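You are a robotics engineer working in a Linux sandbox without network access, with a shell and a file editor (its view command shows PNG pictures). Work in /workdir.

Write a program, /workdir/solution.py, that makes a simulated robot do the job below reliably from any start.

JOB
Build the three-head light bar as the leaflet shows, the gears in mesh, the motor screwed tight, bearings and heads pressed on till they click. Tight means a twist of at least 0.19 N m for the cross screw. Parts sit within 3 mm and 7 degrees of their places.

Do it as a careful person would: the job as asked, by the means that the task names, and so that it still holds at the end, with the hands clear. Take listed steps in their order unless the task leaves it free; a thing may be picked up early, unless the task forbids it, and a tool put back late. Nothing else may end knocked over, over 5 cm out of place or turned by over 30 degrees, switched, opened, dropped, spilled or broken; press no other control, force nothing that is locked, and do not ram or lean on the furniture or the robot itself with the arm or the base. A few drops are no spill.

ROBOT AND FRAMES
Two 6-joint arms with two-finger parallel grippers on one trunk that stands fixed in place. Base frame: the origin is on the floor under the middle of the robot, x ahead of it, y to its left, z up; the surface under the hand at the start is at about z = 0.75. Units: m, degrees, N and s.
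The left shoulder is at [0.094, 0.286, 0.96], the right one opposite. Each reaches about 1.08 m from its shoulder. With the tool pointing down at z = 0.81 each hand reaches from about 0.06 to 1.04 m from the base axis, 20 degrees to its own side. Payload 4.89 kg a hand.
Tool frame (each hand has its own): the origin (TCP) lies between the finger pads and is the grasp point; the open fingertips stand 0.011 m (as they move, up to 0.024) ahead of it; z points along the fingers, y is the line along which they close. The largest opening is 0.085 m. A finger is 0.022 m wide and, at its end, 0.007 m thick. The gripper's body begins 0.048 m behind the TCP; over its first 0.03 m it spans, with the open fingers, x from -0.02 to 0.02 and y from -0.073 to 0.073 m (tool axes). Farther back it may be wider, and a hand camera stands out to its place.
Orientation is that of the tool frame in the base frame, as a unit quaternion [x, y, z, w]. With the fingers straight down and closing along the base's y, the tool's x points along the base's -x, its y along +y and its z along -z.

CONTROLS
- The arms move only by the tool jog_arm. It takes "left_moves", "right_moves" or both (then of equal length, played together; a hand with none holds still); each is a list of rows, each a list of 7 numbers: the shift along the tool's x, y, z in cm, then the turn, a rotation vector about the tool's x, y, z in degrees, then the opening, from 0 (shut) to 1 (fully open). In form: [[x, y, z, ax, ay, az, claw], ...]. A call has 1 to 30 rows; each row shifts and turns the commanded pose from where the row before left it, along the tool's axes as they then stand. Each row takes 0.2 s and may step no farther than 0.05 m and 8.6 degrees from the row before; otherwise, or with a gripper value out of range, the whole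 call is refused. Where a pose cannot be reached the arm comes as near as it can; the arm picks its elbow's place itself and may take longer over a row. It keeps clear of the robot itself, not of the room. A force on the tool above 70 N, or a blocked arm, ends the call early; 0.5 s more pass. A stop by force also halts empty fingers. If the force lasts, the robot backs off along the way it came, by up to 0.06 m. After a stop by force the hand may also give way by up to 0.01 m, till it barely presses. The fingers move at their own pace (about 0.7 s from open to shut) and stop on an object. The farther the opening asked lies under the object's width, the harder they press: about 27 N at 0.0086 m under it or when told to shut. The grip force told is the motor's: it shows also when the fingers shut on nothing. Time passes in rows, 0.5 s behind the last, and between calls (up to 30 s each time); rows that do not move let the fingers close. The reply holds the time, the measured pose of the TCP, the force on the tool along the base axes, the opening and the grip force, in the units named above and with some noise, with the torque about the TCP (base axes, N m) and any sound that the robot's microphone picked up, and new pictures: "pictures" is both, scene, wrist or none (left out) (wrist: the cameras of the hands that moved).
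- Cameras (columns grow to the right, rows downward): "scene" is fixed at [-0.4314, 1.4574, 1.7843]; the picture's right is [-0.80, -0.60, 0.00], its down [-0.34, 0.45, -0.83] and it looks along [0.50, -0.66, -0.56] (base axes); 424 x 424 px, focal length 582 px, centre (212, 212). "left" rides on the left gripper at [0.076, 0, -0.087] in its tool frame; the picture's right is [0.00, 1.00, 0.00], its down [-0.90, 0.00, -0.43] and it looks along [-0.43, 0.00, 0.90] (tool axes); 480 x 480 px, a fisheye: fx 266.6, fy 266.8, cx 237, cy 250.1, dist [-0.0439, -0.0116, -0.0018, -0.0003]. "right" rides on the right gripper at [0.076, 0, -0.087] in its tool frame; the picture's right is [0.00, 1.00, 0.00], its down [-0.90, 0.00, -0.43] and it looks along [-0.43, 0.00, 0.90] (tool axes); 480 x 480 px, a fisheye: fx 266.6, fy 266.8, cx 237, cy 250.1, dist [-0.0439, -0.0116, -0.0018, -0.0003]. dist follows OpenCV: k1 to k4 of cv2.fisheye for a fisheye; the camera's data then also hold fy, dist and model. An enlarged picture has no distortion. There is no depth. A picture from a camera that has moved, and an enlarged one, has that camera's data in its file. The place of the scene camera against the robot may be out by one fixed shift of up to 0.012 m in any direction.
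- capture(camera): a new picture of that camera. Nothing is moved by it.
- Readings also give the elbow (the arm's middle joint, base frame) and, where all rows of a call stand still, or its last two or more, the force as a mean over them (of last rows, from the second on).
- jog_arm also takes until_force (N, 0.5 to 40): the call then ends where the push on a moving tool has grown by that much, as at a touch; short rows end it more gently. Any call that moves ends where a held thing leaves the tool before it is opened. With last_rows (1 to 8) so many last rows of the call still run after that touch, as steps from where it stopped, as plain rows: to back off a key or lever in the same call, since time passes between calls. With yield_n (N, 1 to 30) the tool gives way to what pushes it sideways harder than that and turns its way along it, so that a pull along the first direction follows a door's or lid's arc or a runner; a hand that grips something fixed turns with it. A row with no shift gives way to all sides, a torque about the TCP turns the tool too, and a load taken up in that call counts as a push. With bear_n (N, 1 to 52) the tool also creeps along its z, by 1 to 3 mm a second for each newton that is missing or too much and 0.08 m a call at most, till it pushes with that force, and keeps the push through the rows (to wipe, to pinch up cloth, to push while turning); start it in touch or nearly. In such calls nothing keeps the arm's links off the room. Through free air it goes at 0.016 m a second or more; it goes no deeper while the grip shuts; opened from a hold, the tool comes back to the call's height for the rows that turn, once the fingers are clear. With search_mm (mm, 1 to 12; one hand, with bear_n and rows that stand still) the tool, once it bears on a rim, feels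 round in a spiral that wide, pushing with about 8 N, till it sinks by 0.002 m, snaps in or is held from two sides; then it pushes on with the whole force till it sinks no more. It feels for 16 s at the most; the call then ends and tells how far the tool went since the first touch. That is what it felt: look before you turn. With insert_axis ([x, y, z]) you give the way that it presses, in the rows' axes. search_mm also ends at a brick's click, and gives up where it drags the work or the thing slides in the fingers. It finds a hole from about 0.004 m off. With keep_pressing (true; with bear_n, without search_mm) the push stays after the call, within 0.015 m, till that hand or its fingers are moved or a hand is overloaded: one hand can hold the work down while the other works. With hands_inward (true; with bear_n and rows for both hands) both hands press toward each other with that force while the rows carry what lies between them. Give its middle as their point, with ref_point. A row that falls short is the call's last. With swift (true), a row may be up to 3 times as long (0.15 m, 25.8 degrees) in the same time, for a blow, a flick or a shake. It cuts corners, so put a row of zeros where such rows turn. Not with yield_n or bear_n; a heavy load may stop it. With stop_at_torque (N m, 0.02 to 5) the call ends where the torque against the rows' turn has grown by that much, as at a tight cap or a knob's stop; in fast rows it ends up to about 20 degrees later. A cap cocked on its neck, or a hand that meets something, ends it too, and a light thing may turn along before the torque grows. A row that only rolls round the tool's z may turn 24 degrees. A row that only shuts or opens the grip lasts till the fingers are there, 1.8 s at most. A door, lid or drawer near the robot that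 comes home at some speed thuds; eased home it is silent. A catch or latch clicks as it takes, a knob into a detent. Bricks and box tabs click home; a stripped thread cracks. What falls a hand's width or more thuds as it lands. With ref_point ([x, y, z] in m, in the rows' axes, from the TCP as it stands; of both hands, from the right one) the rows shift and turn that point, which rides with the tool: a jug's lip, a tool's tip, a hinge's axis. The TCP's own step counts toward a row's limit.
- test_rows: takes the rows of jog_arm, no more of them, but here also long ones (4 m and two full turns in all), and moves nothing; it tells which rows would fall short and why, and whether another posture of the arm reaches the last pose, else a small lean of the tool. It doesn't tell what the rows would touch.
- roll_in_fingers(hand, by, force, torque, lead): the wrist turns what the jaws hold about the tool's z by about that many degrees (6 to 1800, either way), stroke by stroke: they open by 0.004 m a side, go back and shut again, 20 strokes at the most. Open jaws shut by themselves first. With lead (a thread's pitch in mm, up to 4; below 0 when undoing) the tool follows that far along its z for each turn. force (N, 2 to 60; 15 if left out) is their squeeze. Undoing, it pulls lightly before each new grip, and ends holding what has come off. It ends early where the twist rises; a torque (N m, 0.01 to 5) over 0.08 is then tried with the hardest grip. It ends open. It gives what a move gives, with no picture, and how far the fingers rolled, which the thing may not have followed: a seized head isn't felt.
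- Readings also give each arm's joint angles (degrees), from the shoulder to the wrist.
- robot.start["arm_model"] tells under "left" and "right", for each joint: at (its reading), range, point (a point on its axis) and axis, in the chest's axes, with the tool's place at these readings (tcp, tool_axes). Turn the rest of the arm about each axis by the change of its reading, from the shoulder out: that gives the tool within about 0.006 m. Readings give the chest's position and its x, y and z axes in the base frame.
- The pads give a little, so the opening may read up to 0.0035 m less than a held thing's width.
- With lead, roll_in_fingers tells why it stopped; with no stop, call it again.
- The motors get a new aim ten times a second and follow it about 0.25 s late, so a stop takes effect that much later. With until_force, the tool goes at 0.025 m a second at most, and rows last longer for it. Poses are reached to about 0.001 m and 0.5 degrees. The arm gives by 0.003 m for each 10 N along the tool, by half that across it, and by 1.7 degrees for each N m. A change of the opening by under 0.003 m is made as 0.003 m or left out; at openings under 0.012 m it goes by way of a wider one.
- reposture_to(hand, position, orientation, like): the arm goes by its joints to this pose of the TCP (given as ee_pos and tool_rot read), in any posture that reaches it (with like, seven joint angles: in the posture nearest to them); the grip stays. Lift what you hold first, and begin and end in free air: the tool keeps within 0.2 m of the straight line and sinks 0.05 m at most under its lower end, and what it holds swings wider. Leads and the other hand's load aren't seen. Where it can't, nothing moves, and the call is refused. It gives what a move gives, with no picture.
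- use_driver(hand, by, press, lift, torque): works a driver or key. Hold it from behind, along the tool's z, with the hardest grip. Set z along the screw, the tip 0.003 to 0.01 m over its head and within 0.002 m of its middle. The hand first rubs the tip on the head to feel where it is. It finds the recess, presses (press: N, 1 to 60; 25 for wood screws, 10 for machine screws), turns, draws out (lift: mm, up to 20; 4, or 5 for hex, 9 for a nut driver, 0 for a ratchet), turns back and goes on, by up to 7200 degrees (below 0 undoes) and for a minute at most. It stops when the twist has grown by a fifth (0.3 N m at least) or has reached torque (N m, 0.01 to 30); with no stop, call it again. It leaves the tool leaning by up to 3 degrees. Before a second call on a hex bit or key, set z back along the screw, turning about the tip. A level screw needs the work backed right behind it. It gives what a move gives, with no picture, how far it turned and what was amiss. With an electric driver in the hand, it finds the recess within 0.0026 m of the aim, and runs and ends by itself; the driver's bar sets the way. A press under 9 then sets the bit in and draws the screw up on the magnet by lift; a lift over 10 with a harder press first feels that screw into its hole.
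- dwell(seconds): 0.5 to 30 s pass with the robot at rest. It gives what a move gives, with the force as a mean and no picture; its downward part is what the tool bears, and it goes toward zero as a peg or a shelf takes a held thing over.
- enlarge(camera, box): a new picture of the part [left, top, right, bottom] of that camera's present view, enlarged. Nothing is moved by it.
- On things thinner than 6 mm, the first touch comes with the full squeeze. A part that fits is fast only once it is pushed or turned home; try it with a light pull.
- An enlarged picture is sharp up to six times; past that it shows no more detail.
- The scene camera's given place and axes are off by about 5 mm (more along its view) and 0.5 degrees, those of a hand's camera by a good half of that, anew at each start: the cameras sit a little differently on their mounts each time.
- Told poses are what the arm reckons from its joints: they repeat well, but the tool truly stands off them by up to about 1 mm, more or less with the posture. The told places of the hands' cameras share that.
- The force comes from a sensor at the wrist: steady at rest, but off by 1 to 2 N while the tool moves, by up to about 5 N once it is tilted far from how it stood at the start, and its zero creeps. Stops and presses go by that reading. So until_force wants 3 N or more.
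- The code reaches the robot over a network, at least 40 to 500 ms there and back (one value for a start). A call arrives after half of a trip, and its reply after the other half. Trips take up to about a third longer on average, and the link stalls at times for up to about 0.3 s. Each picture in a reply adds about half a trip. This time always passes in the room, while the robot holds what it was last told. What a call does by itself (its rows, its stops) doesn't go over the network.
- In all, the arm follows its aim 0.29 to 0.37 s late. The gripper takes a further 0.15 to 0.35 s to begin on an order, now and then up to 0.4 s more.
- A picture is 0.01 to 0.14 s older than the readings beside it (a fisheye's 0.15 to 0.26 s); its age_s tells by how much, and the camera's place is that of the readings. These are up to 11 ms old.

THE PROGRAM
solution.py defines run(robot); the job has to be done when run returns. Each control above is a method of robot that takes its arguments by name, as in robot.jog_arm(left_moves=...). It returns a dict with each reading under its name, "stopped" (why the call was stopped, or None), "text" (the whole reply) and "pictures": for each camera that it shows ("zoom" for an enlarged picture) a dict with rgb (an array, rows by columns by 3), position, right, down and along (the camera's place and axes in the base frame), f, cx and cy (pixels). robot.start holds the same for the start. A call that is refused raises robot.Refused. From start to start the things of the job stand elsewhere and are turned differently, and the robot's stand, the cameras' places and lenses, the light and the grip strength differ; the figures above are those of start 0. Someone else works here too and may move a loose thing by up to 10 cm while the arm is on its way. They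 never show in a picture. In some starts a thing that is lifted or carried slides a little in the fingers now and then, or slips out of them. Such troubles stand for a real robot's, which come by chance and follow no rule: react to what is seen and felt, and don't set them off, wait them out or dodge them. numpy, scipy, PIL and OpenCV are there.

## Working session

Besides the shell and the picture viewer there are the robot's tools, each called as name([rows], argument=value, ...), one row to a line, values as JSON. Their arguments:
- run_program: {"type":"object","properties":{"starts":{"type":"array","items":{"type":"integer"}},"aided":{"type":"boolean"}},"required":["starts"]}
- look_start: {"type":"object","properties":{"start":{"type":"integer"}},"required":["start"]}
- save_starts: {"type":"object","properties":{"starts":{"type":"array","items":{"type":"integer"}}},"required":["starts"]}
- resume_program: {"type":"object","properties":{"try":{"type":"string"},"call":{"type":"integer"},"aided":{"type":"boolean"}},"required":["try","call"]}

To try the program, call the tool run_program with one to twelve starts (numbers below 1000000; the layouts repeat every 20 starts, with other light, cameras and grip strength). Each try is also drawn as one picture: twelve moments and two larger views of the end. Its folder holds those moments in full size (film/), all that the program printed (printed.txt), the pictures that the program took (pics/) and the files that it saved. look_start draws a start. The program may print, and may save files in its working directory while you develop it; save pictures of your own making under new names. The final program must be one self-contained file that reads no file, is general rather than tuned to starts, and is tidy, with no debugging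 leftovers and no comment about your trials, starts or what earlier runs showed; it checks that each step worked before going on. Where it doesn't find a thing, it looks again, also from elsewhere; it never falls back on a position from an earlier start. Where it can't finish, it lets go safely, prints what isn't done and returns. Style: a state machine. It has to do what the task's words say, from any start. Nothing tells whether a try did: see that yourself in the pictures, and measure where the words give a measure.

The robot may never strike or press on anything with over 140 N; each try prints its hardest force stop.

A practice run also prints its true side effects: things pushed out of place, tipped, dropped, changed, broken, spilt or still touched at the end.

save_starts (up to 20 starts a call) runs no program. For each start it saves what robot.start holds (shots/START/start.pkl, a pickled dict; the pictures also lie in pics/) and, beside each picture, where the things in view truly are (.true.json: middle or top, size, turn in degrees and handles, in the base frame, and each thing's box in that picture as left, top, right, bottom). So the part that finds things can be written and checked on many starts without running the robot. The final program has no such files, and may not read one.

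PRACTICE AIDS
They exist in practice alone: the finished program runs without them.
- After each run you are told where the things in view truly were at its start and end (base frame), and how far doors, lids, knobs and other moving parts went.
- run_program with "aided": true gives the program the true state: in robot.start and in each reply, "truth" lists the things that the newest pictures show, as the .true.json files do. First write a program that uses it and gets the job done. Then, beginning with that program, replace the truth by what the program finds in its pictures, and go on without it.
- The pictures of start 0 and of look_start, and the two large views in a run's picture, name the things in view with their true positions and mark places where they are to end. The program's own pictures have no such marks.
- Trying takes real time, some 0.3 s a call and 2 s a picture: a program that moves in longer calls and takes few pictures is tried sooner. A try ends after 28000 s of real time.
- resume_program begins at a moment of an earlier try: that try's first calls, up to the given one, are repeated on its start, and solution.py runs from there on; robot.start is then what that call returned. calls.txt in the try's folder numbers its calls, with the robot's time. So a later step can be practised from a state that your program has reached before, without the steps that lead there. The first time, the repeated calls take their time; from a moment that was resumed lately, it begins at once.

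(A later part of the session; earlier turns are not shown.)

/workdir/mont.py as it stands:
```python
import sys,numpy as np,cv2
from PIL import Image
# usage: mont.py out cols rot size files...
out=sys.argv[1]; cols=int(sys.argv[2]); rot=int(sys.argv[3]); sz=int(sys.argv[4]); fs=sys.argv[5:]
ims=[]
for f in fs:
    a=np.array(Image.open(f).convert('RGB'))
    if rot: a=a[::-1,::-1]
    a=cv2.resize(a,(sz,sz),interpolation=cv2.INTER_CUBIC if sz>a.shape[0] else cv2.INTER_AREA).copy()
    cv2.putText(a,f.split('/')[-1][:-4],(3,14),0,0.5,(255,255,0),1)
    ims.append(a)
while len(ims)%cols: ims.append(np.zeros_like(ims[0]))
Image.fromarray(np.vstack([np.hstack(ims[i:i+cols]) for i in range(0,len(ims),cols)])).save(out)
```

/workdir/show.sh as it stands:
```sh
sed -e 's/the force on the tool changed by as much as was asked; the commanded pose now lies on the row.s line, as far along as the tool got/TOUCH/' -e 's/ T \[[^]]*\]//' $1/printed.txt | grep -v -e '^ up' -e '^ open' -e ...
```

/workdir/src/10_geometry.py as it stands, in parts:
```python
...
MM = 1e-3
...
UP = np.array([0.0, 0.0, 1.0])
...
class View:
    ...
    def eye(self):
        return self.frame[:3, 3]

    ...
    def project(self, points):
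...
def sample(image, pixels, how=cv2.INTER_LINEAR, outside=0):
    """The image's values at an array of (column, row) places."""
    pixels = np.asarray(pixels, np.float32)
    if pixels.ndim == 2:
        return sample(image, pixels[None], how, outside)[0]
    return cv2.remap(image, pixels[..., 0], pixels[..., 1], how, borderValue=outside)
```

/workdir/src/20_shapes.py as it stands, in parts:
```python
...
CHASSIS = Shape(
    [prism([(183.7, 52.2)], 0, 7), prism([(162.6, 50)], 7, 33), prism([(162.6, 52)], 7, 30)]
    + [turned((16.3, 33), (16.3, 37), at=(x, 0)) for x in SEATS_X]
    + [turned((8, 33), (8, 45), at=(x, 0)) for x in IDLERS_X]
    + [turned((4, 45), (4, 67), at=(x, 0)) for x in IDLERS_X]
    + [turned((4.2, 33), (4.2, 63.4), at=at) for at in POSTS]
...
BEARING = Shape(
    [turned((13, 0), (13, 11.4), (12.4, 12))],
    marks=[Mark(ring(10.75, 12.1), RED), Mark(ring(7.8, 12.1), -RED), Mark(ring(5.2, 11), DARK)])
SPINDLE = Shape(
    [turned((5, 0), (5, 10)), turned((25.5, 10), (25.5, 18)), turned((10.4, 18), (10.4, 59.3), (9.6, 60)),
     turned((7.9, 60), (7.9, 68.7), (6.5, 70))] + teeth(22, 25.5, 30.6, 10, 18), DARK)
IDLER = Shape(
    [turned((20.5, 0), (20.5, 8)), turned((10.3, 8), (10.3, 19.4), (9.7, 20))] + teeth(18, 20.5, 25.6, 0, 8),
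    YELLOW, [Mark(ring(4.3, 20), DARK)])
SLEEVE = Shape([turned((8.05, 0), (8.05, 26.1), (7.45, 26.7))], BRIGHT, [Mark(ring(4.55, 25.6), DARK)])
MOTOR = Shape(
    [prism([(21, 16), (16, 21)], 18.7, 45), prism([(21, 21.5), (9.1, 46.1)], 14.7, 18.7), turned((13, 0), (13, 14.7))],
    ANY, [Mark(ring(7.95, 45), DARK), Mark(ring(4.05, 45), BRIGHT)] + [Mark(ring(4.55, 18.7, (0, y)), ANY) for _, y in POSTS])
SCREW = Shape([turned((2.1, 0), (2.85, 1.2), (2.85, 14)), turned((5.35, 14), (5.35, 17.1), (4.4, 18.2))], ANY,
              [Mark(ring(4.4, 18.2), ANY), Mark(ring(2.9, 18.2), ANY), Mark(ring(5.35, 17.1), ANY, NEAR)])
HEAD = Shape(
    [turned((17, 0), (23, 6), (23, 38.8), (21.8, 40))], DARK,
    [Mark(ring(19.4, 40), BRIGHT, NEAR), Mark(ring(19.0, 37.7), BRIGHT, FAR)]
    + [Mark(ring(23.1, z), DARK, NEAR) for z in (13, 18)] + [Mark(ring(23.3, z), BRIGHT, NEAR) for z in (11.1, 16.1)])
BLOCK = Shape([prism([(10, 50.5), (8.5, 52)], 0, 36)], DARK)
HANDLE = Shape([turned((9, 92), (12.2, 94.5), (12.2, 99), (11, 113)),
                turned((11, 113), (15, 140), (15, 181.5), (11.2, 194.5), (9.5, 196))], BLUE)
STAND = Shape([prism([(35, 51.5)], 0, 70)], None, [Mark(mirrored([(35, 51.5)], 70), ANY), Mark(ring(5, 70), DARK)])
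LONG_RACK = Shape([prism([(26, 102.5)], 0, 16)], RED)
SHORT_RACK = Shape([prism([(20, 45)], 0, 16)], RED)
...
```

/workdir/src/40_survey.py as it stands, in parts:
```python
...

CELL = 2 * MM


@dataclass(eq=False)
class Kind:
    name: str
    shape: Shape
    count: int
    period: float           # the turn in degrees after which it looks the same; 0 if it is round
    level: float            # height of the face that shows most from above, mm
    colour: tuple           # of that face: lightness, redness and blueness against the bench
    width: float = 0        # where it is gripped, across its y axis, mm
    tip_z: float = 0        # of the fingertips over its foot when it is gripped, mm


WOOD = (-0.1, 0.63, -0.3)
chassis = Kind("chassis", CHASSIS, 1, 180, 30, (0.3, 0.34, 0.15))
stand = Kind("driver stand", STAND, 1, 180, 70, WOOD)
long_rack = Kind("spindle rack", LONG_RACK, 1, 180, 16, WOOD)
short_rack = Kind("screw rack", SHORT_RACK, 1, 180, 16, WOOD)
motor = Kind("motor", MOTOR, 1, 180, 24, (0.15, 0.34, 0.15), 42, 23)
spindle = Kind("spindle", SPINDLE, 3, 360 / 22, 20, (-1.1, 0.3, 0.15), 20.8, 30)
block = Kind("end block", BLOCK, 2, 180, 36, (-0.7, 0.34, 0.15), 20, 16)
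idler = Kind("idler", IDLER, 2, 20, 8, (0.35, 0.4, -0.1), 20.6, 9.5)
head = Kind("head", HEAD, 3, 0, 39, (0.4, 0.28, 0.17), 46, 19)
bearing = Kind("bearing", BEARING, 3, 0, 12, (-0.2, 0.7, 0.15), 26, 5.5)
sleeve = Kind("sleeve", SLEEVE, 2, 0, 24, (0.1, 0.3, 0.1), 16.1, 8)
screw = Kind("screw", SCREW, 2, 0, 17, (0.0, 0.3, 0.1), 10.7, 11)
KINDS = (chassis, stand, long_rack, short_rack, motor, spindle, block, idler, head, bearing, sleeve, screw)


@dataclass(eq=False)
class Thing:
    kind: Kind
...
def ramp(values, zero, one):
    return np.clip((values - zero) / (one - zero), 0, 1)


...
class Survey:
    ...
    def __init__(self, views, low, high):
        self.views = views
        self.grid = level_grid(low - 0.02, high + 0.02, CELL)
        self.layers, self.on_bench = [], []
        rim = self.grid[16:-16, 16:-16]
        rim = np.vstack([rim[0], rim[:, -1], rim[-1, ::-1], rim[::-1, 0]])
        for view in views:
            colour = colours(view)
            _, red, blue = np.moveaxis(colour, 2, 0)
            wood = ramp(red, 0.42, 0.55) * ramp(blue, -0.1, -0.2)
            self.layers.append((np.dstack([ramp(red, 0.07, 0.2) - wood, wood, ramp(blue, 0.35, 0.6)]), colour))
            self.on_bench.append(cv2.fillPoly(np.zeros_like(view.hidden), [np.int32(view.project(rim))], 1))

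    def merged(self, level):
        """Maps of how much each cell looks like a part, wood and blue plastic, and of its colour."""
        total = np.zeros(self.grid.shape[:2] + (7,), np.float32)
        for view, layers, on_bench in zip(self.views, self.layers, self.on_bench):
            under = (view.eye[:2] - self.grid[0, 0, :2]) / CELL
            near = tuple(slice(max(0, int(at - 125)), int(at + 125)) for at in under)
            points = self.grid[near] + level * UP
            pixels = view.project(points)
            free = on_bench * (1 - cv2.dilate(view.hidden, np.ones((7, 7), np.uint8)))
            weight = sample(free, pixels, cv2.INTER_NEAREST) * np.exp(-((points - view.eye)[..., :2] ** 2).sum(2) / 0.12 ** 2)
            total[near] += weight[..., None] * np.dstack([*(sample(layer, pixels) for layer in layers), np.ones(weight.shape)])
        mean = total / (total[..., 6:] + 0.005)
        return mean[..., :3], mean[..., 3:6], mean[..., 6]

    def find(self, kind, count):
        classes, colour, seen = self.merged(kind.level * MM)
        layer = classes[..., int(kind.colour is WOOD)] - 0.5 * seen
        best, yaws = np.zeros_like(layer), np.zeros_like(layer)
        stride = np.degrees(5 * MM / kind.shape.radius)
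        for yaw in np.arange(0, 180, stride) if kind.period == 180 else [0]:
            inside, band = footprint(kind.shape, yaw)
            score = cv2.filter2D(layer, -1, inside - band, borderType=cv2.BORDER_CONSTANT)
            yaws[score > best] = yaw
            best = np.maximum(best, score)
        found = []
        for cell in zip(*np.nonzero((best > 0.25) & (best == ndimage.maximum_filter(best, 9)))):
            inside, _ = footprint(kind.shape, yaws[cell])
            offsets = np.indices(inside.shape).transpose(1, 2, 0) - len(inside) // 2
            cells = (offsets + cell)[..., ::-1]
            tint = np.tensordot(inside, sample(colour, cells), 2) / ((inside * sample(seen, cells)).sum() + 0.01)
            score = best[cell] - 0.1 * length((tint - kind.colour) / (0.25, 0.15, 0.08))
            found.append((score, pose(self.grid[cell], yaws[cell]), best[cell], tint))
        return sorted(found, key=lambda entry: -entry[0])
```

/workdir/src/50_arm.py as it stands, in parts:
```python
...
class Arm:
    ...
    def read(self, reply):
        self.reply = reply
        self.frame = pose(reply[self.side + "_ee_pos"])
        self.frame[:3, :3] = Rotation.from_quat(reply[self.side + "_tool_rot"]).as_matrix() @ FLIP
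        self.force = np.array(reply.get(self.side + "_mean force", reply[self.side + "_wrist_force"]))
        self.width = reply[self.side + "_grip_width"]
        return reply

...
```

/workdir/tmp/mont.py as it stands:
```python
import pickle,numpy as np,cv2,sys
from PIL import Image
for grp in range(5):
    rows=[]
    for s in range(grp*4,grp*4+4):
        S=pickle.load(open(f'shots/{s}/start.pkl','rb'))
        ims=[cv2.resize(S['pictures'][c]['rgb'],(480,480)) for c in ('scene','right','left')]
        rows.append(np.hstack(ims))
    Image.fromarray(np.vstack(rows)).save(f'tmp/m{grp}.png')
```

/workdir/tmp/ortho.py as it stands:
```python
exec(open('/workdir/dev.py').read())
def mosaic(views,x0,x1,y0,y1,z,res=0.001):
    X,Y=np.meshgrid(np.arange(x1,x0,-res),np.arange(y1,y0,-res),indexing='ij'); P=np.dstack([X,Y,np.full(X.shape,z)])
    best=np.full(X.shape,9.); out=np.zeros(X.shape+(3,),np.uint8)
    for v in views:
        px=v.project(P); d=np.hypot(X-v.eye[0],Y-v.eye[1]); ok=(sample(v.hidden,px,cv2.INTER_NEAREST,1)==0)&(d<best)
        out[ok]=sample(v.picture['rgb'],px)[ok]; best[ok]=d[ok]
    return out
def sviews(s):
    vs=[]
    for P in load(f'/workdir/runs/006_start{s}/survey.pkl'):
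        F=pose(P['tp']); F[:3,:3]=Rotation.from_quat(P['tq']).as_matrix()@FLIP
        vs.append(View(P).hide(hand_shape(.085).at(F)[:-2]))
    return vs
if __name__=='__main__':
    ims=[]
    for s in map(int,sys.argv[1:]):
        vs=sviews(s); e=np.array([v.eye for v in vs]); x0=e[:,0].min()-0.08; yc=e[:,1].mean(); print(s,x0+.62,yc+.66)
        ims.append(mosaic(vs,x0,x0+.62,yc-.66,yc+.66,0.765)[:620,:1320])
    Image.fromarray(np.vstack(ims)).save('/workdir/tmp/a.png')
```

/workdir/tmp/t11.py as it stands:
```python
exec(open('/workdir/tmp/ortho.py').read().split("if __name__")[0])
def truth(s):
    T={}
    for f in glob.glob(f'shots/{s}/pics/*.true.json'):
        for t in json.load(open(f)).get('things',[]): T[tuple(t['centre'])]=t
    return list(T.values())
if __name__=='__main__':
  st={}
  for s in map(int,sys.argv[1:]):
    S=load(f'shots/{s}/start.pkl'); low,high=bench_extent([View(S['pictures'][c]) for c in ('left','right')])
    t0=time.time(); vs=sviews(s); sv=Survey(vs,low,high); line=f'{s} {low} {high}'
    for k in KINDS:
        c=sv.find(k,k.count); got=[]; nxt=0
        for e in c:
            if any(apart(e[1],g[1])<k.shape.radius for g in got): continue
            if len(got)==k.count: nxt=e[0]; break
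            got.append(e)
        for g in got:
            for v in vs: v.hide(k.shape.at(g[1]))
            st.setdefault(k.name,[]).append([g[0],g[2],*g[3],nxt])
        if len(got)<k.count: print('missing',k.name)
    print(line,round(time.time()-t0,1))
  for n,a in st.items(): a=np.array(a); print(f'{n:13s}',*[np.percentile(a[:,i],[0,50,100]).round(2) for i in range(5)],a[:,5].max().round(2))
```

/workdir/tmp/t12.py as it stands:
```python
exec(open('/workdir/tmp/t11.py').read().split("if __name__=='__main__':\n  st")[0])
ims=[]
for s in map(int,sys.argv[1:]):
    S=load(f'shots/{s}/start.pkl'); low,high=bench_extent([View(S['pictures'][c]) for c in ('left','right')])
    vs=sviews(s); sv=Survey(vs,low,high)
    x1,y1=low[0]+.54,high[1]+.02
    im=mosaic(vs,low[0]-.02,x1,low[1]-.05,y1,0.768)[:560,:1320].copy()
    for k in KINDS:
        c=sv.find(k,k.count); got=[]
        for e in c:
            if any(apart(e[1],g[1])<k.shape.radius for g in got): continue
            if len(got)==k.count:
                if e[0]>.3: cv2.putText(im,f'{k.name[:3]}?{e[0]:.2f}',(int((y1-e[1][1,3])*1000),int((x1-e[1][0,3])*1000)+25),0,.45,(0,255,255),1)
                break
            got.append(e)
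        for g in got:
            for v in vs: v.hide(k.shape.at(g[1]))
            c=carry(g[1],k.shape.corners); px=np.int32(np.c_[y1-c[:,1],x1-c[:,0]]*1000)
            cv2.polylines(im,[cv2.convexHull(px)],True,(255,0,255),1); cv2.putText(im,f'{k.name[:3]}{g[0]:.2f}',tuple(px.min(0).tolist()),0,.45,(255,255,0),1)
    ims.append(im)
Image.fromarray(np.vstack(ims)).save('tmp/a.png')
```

View /workdir/tmp/a.png

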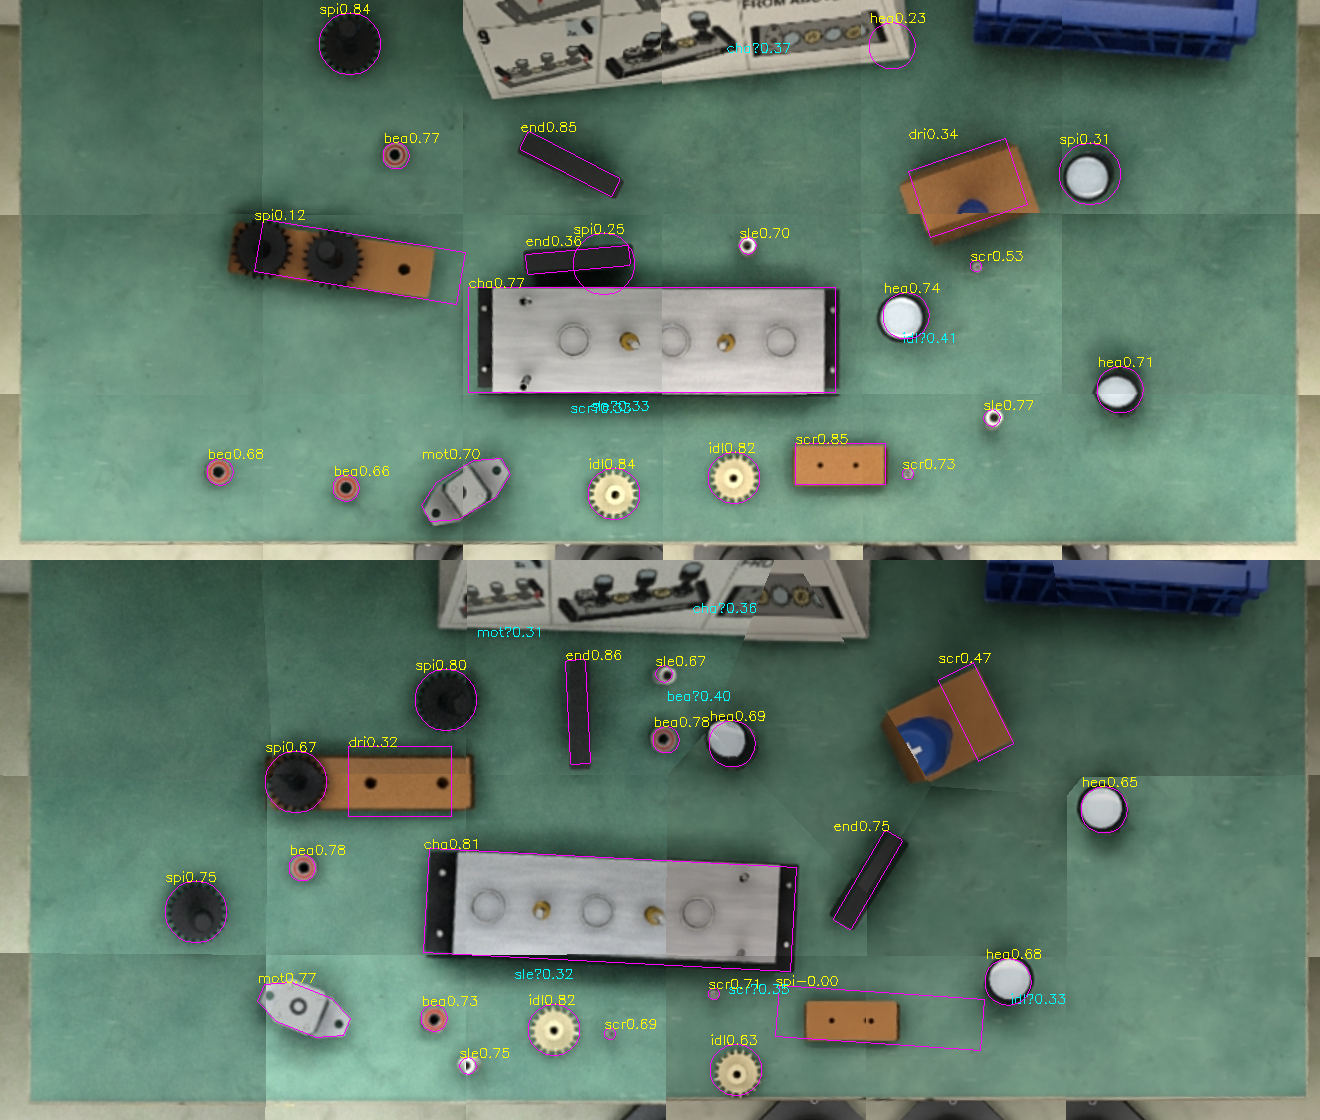

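```bash
cd /workdir && python3 - <<'EOF'
p='/workdir/src/40_survey.py'; s=open(p).read()
a=s.index('@dataclass(eq=False)\nclass Kind'); b=s.index('@dataclass(eq=False)\nclass Thing')
s=s[:a]+'''@dataclass(eq=False)
class Kind:
    name: str
    shape: Shape
    count: int
    period: float           # the turn in degrees after which it looks the same; 0 if it is round
    stuff: int
    level: float            # height of the face that shows most from above, mm
    colour: tuple           # of that face: lightness, redness and blueness against the bench
    width: float = 0        # where it is gripped, across its y axis, mm
    tip_z: float = 0        # of the fingertips over its foot when it is gripped, mm


chassis = Kind("chassis", CHASSIS, 1, 180, PART, 30, (0.15, 0.33, 0.13))
driver = Kind("driver", HANDLE, 1, 0, PLASTIC, 170, (-0.5, 0.0, 0.9))
spindle = Kind("spindle", SPINDLE, 3, 360 / 22, PART, 20, (-1.05, 0.28, 0.12), 20.8, 30)
long_rack = Kind("spindle rack", LONG_RACK, 1, 180, WOOD, 16, (-0.1, 0.65, -0.32))
stand = Kind("driver stand", STAND, 1, 180, WOOD, 70, (-0.1, 0.65, -0.3))
motor = Kind("motor", MOTOR, 1, 180, PART, 24, (0.06, 0.3, 0.12), 42, 23)
block = Kind("end block", BLOCK, 2, 180, PART, 36, (-0.65, 0.3, 0.13), 20, 16)
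head = Kind("head", HEAD, 3, 0, PART, 39, (0.2, 0.24, 0.15), 46, 19)
idler = Kind("idler", IDLER, 2, 20, PART, 8, (0.27, 0.36, -0.1), 20.6, 9.5)
bearing = Kind("bearing", BEARING, 3, 0, PART, 12, (-0.3, 0.57, 0.07), 26, 5.5)
sleeve = Kind("sleeve", SLEEVE, 2, 0, PART, 24, (0.18, 0.32, 0.08), 16.1, 8)
screw = Kind("screw", SCREW, 2, 0, PART, 17, (0.04, 0.24, 0.08), 10.7, 11)
short_rack = Kind("screw rack", SHORT_RACK, 1, 180, WOOD, 16, (-0.1, 0.63, -0.32))
KINDS = (chassis, driver, spindle, long_rack, stand, motor, block, head, idler, bearing, sleeve, screw, short_rack)


'''+s[b:]
s=s.replace('CELL = 2 * MM\n','CELL = 2 * MM\nPART, WOOD, PLASTIC = range(3)\n')
a=s.index('            _, red, blue = np.moveaxis(colour'); b=s.index('        best, yaws =')
s=s[:a]+'''            _, red, blue = np.moveaxis(colour, 2, 0)
            wood, plastic = ramp(red, 0.42, 0.55) * ramp(blue, -0.1, -0.2), ramp(blue, 0.3, 0.5)
            part = ramp(red, 0.07, 0.2) * (1 - cv2.dilate(wood + plastic, np.ones((3, 3))))
            self.layers.append((np.dstack([part, wood, plastic]), colour))
            self.on_bench.append(cv2.fillPoly(np.zeros_like(view.hidden), [np.int32(view.project(rim))], 1))

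    def merged(self, level, stuff):
        """Maps of how much each cell looks like that stuff, of its colour and of how well it is seen."""
        total = np.zeros(self.grid.shape[:2] + (5,), np.float32)
        for view, (stuffs, colour), on_bench in zip(self.views, self.layers, self.on_bench):
            under = (view.eye[:2] - self.grid[0, 0, :2]) / CELL
            near = tuple(slice(max(0, int(at - 125)), int(at + 125)) for at in under)
            points = self.grid[near] + level * UP
            pixels = view.project(points)
            free = on_bench * (1 - cv2.dilate(view.hidden, np.ones((7, 7), np.uint8)))
            shares = sample(stuffs, pixels)
            weight = (sample(free, pixels, cv2.INTER_NEAREST) * (1.1 - shares.max(2) + shares[..., stuff])
                      * np.exp(-((points - view.eye)[..., :2] ** 2).sum(2) / 0.12 ** 2))
            total[near] += weight[..., None] * np.dstack([shares[..., stuff], sample(colour, pixels), np.ones(weight.shape)])
        mean = total / (total[..., 4:] + 0.005)
        return mean[..., 0], mean[..., 1:4], mean[..., 4]

    def find(self, kind, count):
        share, colour, seen = self.merged(kind.level * MM, kind.stuff)
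        layer = share - 0.5 * seen
'''+s[b:]
open(p,'w').write(s)
EOF
python3 tmp/t11.py 0 1 2 3 4 5 6 7 8 9 | tail -13; python3 tmp/t12.py 1 7
```

```text
chassis       [0.72 0.77 0.83] [0.76 0.81 0.85] [0.2  0.26 0.29] [0.32 0.33 0.35] [0.13 0.14 0.14] 0.38
driver        [0.23 0.29 0.37] [0.39 0.44 0.58] [-0.87 -0.63 -0.34] [-0.26 -0.07 -0.02] [0.77 0.82 0.98] 0.29
spindle       [0.64 0.8  0.84] [0.69 0.82 0.86] [-1.19 -1.06 -0.96] [0.21 0.27 0.35] [0.1  0.12 0.14] 0.33
spindle rack  [0.47 0.84 0.91] [0.5  0.9  0.95] [-0.14 -0.11 -0.07] [0.63 0.69 0.71] [-0.37 -0.34 -0.31] 0.12
driver stand  [0.45 0.56 0.66] [0.49 0.61 0.74] [-0.11 -0.02  0.04] [0.58 0.68 0.74] [-0.34 -0.31 -0.26] 0.2
motor         [0.7  0.79 0.83] [0.75 0.81 0.85] [-0.01  0.06  0.17] [0.28 0.29 0.33] [0.11 0.12 0.13] 0.35
end block     [0.52 0.82 0.89] [0.56 0.86 0.91] [-0.82 -0.63 -0.54] [0.26 0.3  0.31] [0.12 0.13 0.15] 0.18
head          [0.68 0.77 0.82] [0.72 0.79 0.84] [0.11 0.19 0.36] [0.21 0.24 0.26] [0.13 0.14 0.16] 0.42
idler         [0.55 0.8  0.87] [0.56 0.81 0.89] [0.22 0.26 0.35] [0.33 0.35 0.4 ] [-0.11 -0.1  -0.09] 0.2
bearing       [0.77 0.86 0.91] [0.86 0.9  0.93] [-0.48 -0.32 -0.13] [0.51 0.56 0.69] [0.03 0.07 0.1 ] 0.47
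sleeve        [0.56 0.75 0.85] [0.59 0.77 0.89] [0.07 0.18 0.29] [0.27 0.32 0.39] [0.07 0.08 0.1 ] 0.36
screw         [0.47 0.77 0.86] [0.54 0.8  0.9 ] [-0.12  0.04  0.18] [0.17 0.24 0.28] [0.04 0.08 0.1 ] 0.36
screw rack    [0.81 0.83 0.87] [0.84 0.87 0.89] [-0.09 -0.06 -0.01] [0.6  0.63 0.65] [-0.34 -0.33 -0.31] 0.33
```

View /workdir/tmp/a.png

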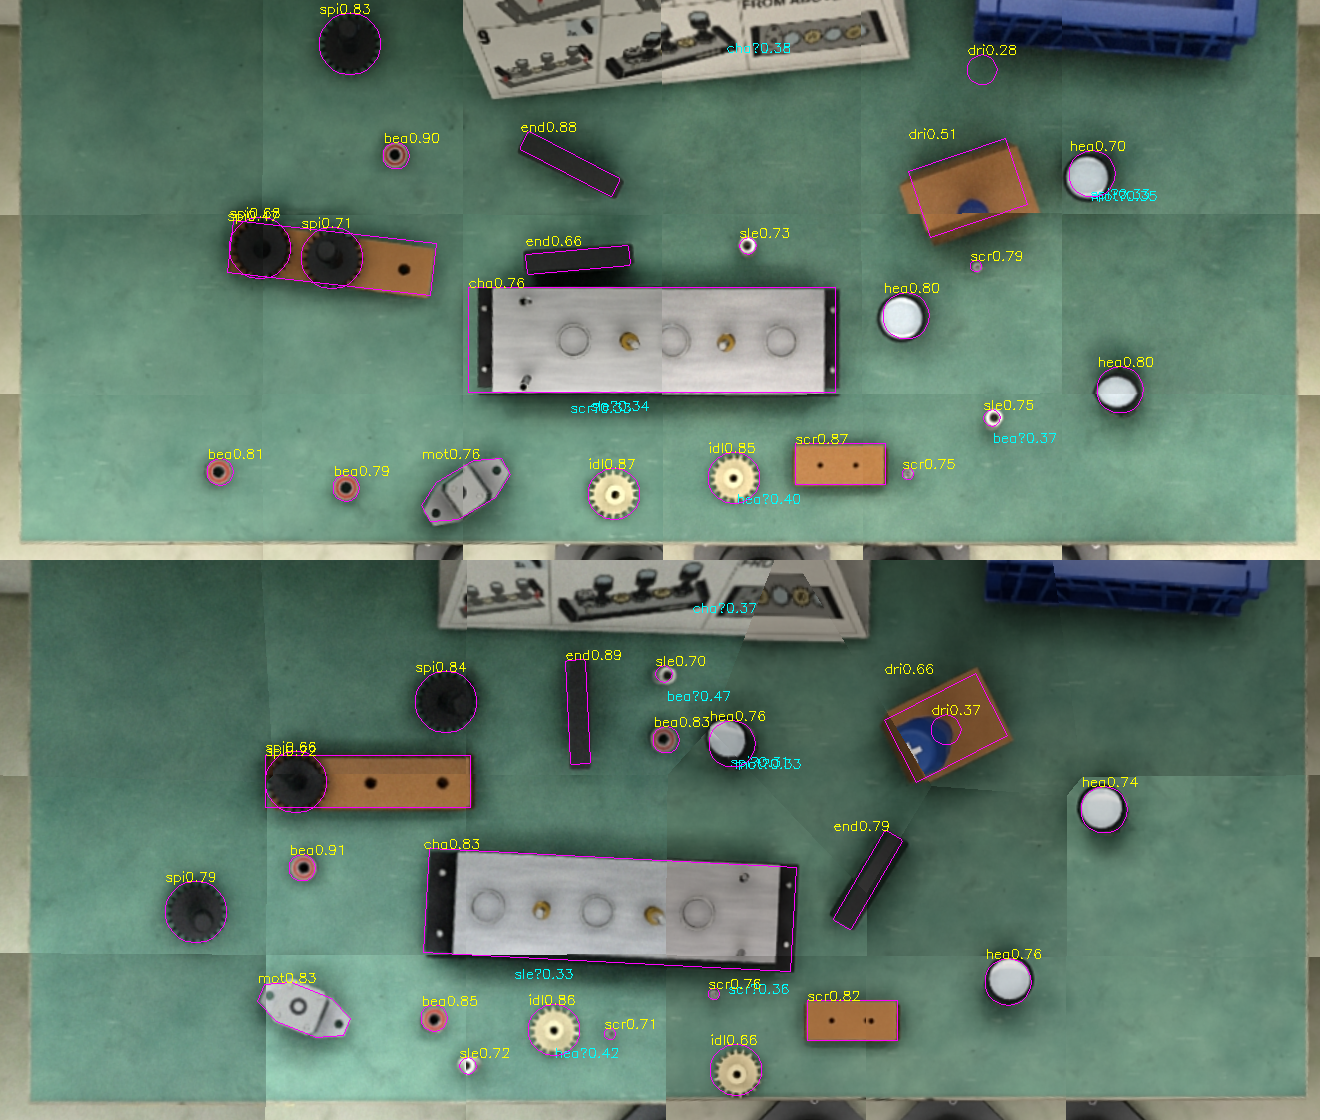

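```bash
cd /workdir && sed -i 's/(1.1 - shares.max(2) + shares\[..., stuff\])/(1.1 - (shares.max(2) - shares[..., stuff]) * (stuff != PLASTIC))/; s/170, (-0.5, 0.0, 0.9)/175, (-0.6, -0.05, 0.85)/' src/40_survey.py && python3 tmp/t11.py 0 1 2 3 4 5 6 7 8 9 | grep driver; ls runs/012_start0/*.png runs/013_start0/*.png | tr '\n' ' '; python3 mont.py tmp/a.png 3 1 440 runs/012_start0/handle_look0.png runs/012_start0/handle_look1.png runs/013_start0/stand.png runs/013_start0/handle_at0.png runs/013_start0/screw_at0.png runs/013_start0/drive0_done.png
```

```text
driver        [0.25 0.32 0.45] [0.41 0.53 0.67] [-0.56 -0.36 -0.24] [-0.24 -0.19 -0.01] [0.7  0.73 0.81] 0.28
driver stand  [0.44 0.56 0.67] [0.5  0.65 0.75] [-0.11 -0.    0.04] [0.58 0.71 0.74] [-0.38 -0.34 -0.28] 0.2
runs/012_start0/film.png runs/012_start0/handle_look0.png runs/012_start0/handle_look1.png runs/012_start0/handle_own0.png runs/012_start0/handle_own1.png runs/012_start0/handle_own2.png runs/012_start0/handle_side0.png runs/012_start0/handle_side1.png runs/012_start0/handle_tip0.png runs/012_start0/handle_tip1.png runs/012_start0/screw0_above.png runs/012_start0/screw0_done.png runs/012_start0/screw0_held.png runs/012_start0/screw0_in.png runs/012_start0/screw0_look.png runs/012_start0/screw0_site.png runs/012_start0/screw1_above.png runs/012_start0/screw1_done.png runs/012_start0/screw1_held.png runs/012_start0/screw1_in.png runs/012_start0/screw1_look.png runs/012_start0/screw1_site.png runs/013_start0/drive0_0.png runs/013_start0/drive0_1.png runs/013_start0/drive0_2.png runs/013_start0/drive0_done.png runs/013_start0/drive1_0.png runs/013_start0/drive1_1.png runs/013_start0/drive1_done.png runs/013_start0/film.png runs/013_start0/handle_after0.png runs/013_start0/handle_after1.png runs/013_start0/handle_at0.png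 runs/013_start0/handle_at1.png runs/013_start0/handle_back.png runs/013_start0/head0_done.png runs/013_start0/head0_held.png runs/013_start0/head0_look.png runs/013_start0/head0_site.png runs/013_start0/head1_held.png runs/013_start0/head1_look.png runs/013_start0/head1_site.png runs/013_start0/screw_at0.png runs/013_start0/screw_at1.png runs/013_start0/stand.png 
```

View /workdir/tmp/a.png

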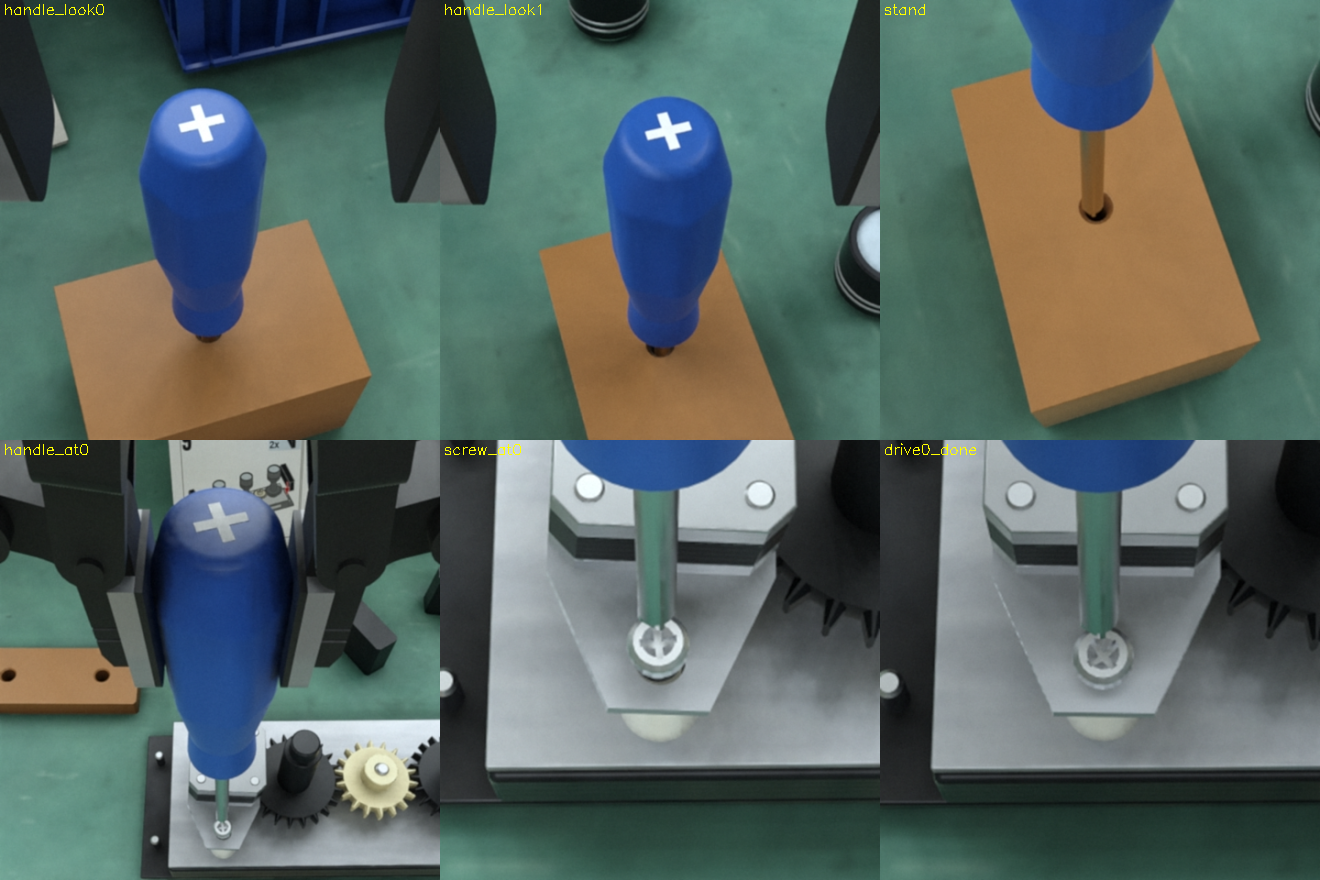

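```bash
cd /workdir && bash show.sh runs/014_start0 | cut -c1-200 | grep -n -B4 -A3 -i "held thing" | head -40; echo; bash show.sh runs/010_start0 | grep -e site -e look | cut -c1-110; echo; bash show.sh runs/013_start0 | cut -c1-330 | head -32; sed -n '/^def tip_fit/,/^def run/p' runs/013_start0/solution.py
```

```text
bearing0 look 0.95 [498.5 579.8 750.4] -0.0
 site 0.81 [ 0.05 0.16 0.35 -0.01 -0.11 1.25]
bearing1 look 0.95 [735.1 533.6 750.3] 0.0
 site 0.88 [-0.17 -0.32 0.31 0.04 -0.25 -0.1 ]
bearing2 look 0.95 [642.5 726.5 750.5] 0.0
 site 0.92 [ 0.09 -0.58 0.27 0.07 -0.12 0.28]
spindle0 look 0.6 [439.8 400.8 750. ] -1.9
 site 0.93 [-0.14 0.61 -0.07 0.18 0.21 -0.15]
spindle1 look 0.65 [421. 532.8 750.1] -3.4
 site 0.91 [ 0.1 0.02 -0.01 0.05 0.08 -0.13]
spindle2 look 0.6 [811.4 548.7 750. ] -6.5
 site 0.98 [ 0.07 -0.53 0.28 0.18 -0.09 0.49]
idler0 look 0.75 [707.5 381.6 750. ] 4.2
 site 0.98 [ 0.09 0.06 -0.48 -0.01 -0.01 -0.19]
idler1 look 0.74 [748. 138.2 750. ] 0.8
 site 1.0 [-0.18 -0.02 -0.07 0.14 0.02 0.31]
sleeve0 look 1.0 [445.1 200.1 750.3] 0.0
 site 1.0 [ 0.35 0.45 -0.02 0.01 0.1 -0.09]
sleeve1 look 1.0 [759. 64.9 750.2] -0.0
 site 0.99 [-0.05 0.08 0. -0.02 0.05 -1. ]
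motor look 0.85 [465.3 729. 750.1] 22.5
 site 1.0 [ 0.03 -0.1 0.06 -0.01 0.02 0.66]

resume keys ['stopped', 'text', 'time_s', 'chest position', 'chest axes', 'truth', 'pictures', 'arm_model'] []
handle_at0 0.57 [ -1.8 2.1 -169. ] [-1.3 -1.1 -1. ]
screw 0.7 [0.52476712 0.38468512 0.80640102]
aimed t491 l p [526.9 383. 994. ] F [-1.11 0.99 0.89] w 0.0304 g 26.9 
drive t556 l p [522.8 386. 993.8] aim-p [ 4.1 -3. 0.2] F [ 0.8 -0.3 -0.8] w 0.03 g 27.2 ['turned: 878.0']
{'stopped': None, 'time_s': 556.5, 'turned': 878.0} tilt 0.6971236411261029 yaw -117.3234907480594
drive t611 l p [522.1 384.3 991.4] aim-p [0.7 1.7 2.4] F [ 0.7 -0.2 -0.8] w 0.0296 g 27.3 ['turned: 911.0']
{'stopped': None, 'time_s': 610.9, 'turned': 911.0} tilt 1.055965380428247 yaw -97.28949370425042
drive t641 l p [523.5 384.6 984.7] aim-p [-1.4 -0.3 6.7] F [ 0. -0.4 3.2] w 0.0296 g 26.6 ['turned: 413.0', 'stopped: the twist has grown']
{'stopped': 'the twist has grown', 'time_s': 640.6, 'turned': 413.0} tilt 1.375026522266224 yaw 27.179352226816622
out t643 l p [ 523.6 384.5 1014.8] F [ 0.38 -0.05 -1.1 ] w 0.0296 g 26.4 
handle_after0 0.5 [ -2.8 1.8 -169.6] [-2.1 -0.4 -1.6]
handle_at1 0.8 [ 0.8 0.8 -171.5] [-3.1 0.1 -3.5]
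screw 0.7623762376237624 [0.59825478 0.38610957 0.80640573]
aimed t656 l p [597.3 385.9 996.3] F [ 0.73 -0.05 -0.56] w 0.0296 g 26.6 
drive t716 l p [596.3 385.4 993.2] aim-p [1. 0.5 3.1] F [ 0.4 -0.2 -1.2] w 0.0292 g 26.9 ['turned: 727.0']
{'stopped': None, 'time_s': 716.2, 'turned': 727.0} tilt 1.7026975525104784 yaw -113.15609027606939
drive t746 l p [596.2 385.8 987.4] aim-p [ 0.1 -0.4 5.8] F [ 0.8 -0.5 0.4] w 0.0288 g 26.8 ['turned: 390.0', 'stopped: the twist has grown']
{'stopped': 'the twist has grown', 'time_s': 745.5, 'turned': 390.0} tilt 3.000563759053404 yaw 37.578905521936285
out t748 l p [ 596.1 385.9 1017.2] F [ 0.49 -0.21 -1.18] w 0.0288 g 27.2 
handle_after1 0.94 [ -3.7 0.8 -172. ] [-2.3 -0.1 -4. ]
handle_back 0.98 [ -3.6 0.7 -172.5] [-1.5 0.2 -4.5]
hole 0.5 [ 0.67023351 -0.0193946 0.75000114]
 push5 t772 l p [667.9 -22.4 935.1] F [ 1.4 -1.6 0.4] w 0.0288 g 27.0 
 left [-0.43 0.12 12.63]
 search t790 l p [668.1 -20.8 924.9] aim-p [-0.1 -0.1 -2.1] F [0.69 0.74 6.95] w 0.0272 g 27.1 ['the left tool went since the first touch: [0.0, 0.0018, -0.0002]']
 left [-0.23 1.72 2.43]
let go t792 l p [668. -20.5 925. ] F [ 0.46 -0.41 0.37] w 0.0504 g 0.1 
head0 look 0.67 [ 423.2 -106.7 750.1] 0.0
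 free 0.54 [ 7.62 0.93 -43.4 ] [-0.99 -2.4 ]
 held 0.54 [ 0.51 0. -35.72] [ 7.62 0.93 -43.4 ] axis [-0.99 -2.4 ] yaw -0.1 -0.1
 site 0.99 [ 0.28 0.61 0.22 -0.03 -0.17 2.07]
def tip_fit(L,held,name):
    v=L.close_view(carry(L.frame@held,[[0,0,0.0],[0,0,0.19]]),0.02)
    f=fit_pose([v],HANDLE,L.frame@held,(2,2,2),(2,2,.01),reach=3*MM); keep(v,name,L,part=f.frame)
    h=inverse(L.frame)@f.frame; print(name,round(f.match,2),(h[:3,3]*1000).round(1),(carry(h,[0,0,.168])*1000).round(1))
    return h
def run(robot):
```

```bash
cd /workdir && grep -h -i -B3 -A2 "left the tool" runs/01[0-4]_start0/printed.txt | cut -c1-260 | tr -s ' ' | head -30; echo; bash show.sh runs/014_start0 | cut -c1-150 | sed -n '18,36p'; echo; bash show.sh runs/010_start0 | cut -c1-150 | sed -n '1,12p'; echo; bash show.sh runs/012_start0 | cut -c1-150 | sed -n '2,12p'; grep -c "mean force" runs/010_start0/*.txt
```

```text
 ~~~~~~~~^^^^^^^^^^^^^^^^^^^^^^^^^^^^^^^^^^^^^^^
 File "solution.py", line 493, in follow
 raise Trouble(f"the {self.side} arm stopped: {reply['stopped']}")
<run_path>.Trouble: the left arm stopped: stopped in row 3 (left hand): the held thing left the tool; the commanded pose is now the measured one

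 left [-0.03 -0.05 7.88]
 search t451 l p [562.4 238.9 889.8] aim-p [-0.1 0.1 -2.1] F [ 0.77 -0.41 7.11] w 0.0456 g 26.8 ['the left tool went since the first touch: [-0.0017, 
 left [-1.83 0.45 4.48]
 touch t457 l p [562.2 239.7 912.3] F [0.5 0.2 1.1] w 0.0368 g 0.1 TOUCH"]
 bear10 t459 l p [562.7 239.5 912.2] aim-p [ 0.1 -0.1 -2.7] F [-0.63 0.35 9.12] w 0.0368 g 1.0 
 bear14 t462 l p [562.8 239.2 911.7] aim-p [ 0.1 -0.1 -4. ] F [-0.95 0.48 13.2 ] w 0.0372 g 1.3 
 bear18 t464 l p [562.7 240. 907.8] aim-p [ 0.2 0.1 -3.8] F [-1.02 -0.39 12.75] w 0.0364 g 1.0 ['heard: snap']
head2 look 0.64 [ 620.1 -252.2 750.1] 0.0
 free 0.81 [ 0.74 0.47 -42.87] [ 0.94 -0.35]
 held 0.83 [ -0.18 0. -40.41] [ -0.26 0.35 -39.52] axis [-0.28 -0.22] yaw 29.9 29.9
 site 0.0 [0. 0. 0. 0. 0. 0.]
 push5 t498 l p [565.5 134.5 893.7] F [ 1. -0.9 1.3] w 0.046 g 27.2 TOUCH"]
 left [ 0.25 -0.53 8.65]
 search t515 l p [563.6 135.4 889.9] aim-p [-0.1 0.1 -2.1] F [ 0.84 -0.5 6.98] w 0.046 g 26.9 ['the left tool went since the first touch: [-0.0015, 0.
 left [-1.65 0.37 4.85]
 touch t522 l p [562.9 136.2 912.4] F [0.7 0.1 0.7] w 0.036 g 0.1 TOUCH"]
 bear10 t524 l p [563.3 135.9 912.4] aim-p [ 0.1 -0.1 -2.6] F [-0.6 0.49 8.8 ] w 0.036 g 0.6 
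 bear14 t525 l p [563.6 135.9 912.2] aim-p [ 0.2 -0.1 -4. ] F [-1.14 0.85 13.21] w 0.0364 g 1.5 
 bear18 t527 l p [563.5 135.9 907.9] aim-p [ 0.2 -0.1 -4.1] F [-1.46 0.55 13.76] w 0.0364 g 2.1 ['heard: snap']

bearing0 look 0.95 [498.5 579.8 750.4] -0.0
 free 0.86 [ 0.61 -0.11 -28.98] [-0.66 -0.15]
 held 0.86 [ 0.68 0. -29.46] [ 0.74 -0.11 -29.12] axis [-0.8 -0.13] yaw -0.0 -0.0
 site 0.81 [ 0.05 0.16 0.35 -0.01 -0.11 1.25]
 push5 t25 l p [562.3 341.2 814.1] F [0.6 0.1 1.7] w 0.0252 g 26.7 TOUCH"]
 left [ 0.34 -0.05 1.62]
 touch t32 l p [562.7 341.1 820.6] F [ 0.3 -0.2 1.1] w 0.0136 g 0.7 TOUCH"]
 bear16 t34 l p [562.8 341. 820.4] aim-p [ 0.4 0.1 -4.3] F [-2.74 -0.73 14.42] w 0.0136 g 0.1 
 bear20 t36 l p [562.7 341.1 820.3] aim-p [ 0.4 0.3 -5.8] F [-2.98 -1.81 19.32] w 0.0136 g 0.5 
 bear24 t38 l p [562.3 341.2 819.3] aim-p [ 0.7 0.1 -6.7] F [-4.52 -0.82 22.47] w 0.0136 g 1.6 ['heard: snap']
bearing1 look 0.95 [735.1 533.6 750.3] 0.0
 free 0.86 [ -0.05 0.46 -28.35] [ 0.26 -0.4 ]

screw0 look 0.62 [678.8 83.4 750. ] -0.0
 free 0.9 [ 0.12 -0.33 -37.19] [0.47 1.29]
 held 0.9 [ 0.11 0. -37.16] [ 0.11 -0.3 -37.15] axis [0.4 1.19] yaw -0.0 0.0
 site 1.0 [ 0.34 0.24 0.05 -0.01 -0.01 0.27]
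 push t390 l p [524.7 384.3 843.7] F [ 0. -1.8 0.1] w 0.0104 g 26.5 TOUCH"]
 left [-0.58 0.03 -6.89]
 bear t391 l p [524.8 384.3 843.7] aim-p [ 0.4 0.4 -1.5] F [-2.74 -2.55 4.91] w 0.0104 g 26.3 
 left [-0.48 0.03 -6.89]
 ease t393 l p [524.7 384.2 843.7] F [ 0.18 -0.27 0.55] w 0.0104 g 26.9 
screw1 look 0.41 [ 643.6 -106.4 750. ] 0.0
 free 0.83 [ 0.99 -0.83 -37.02] [-0.18 2.56]
runs/010_start0/calls.txt:0
runs/010_start0/printed.txt:0
```

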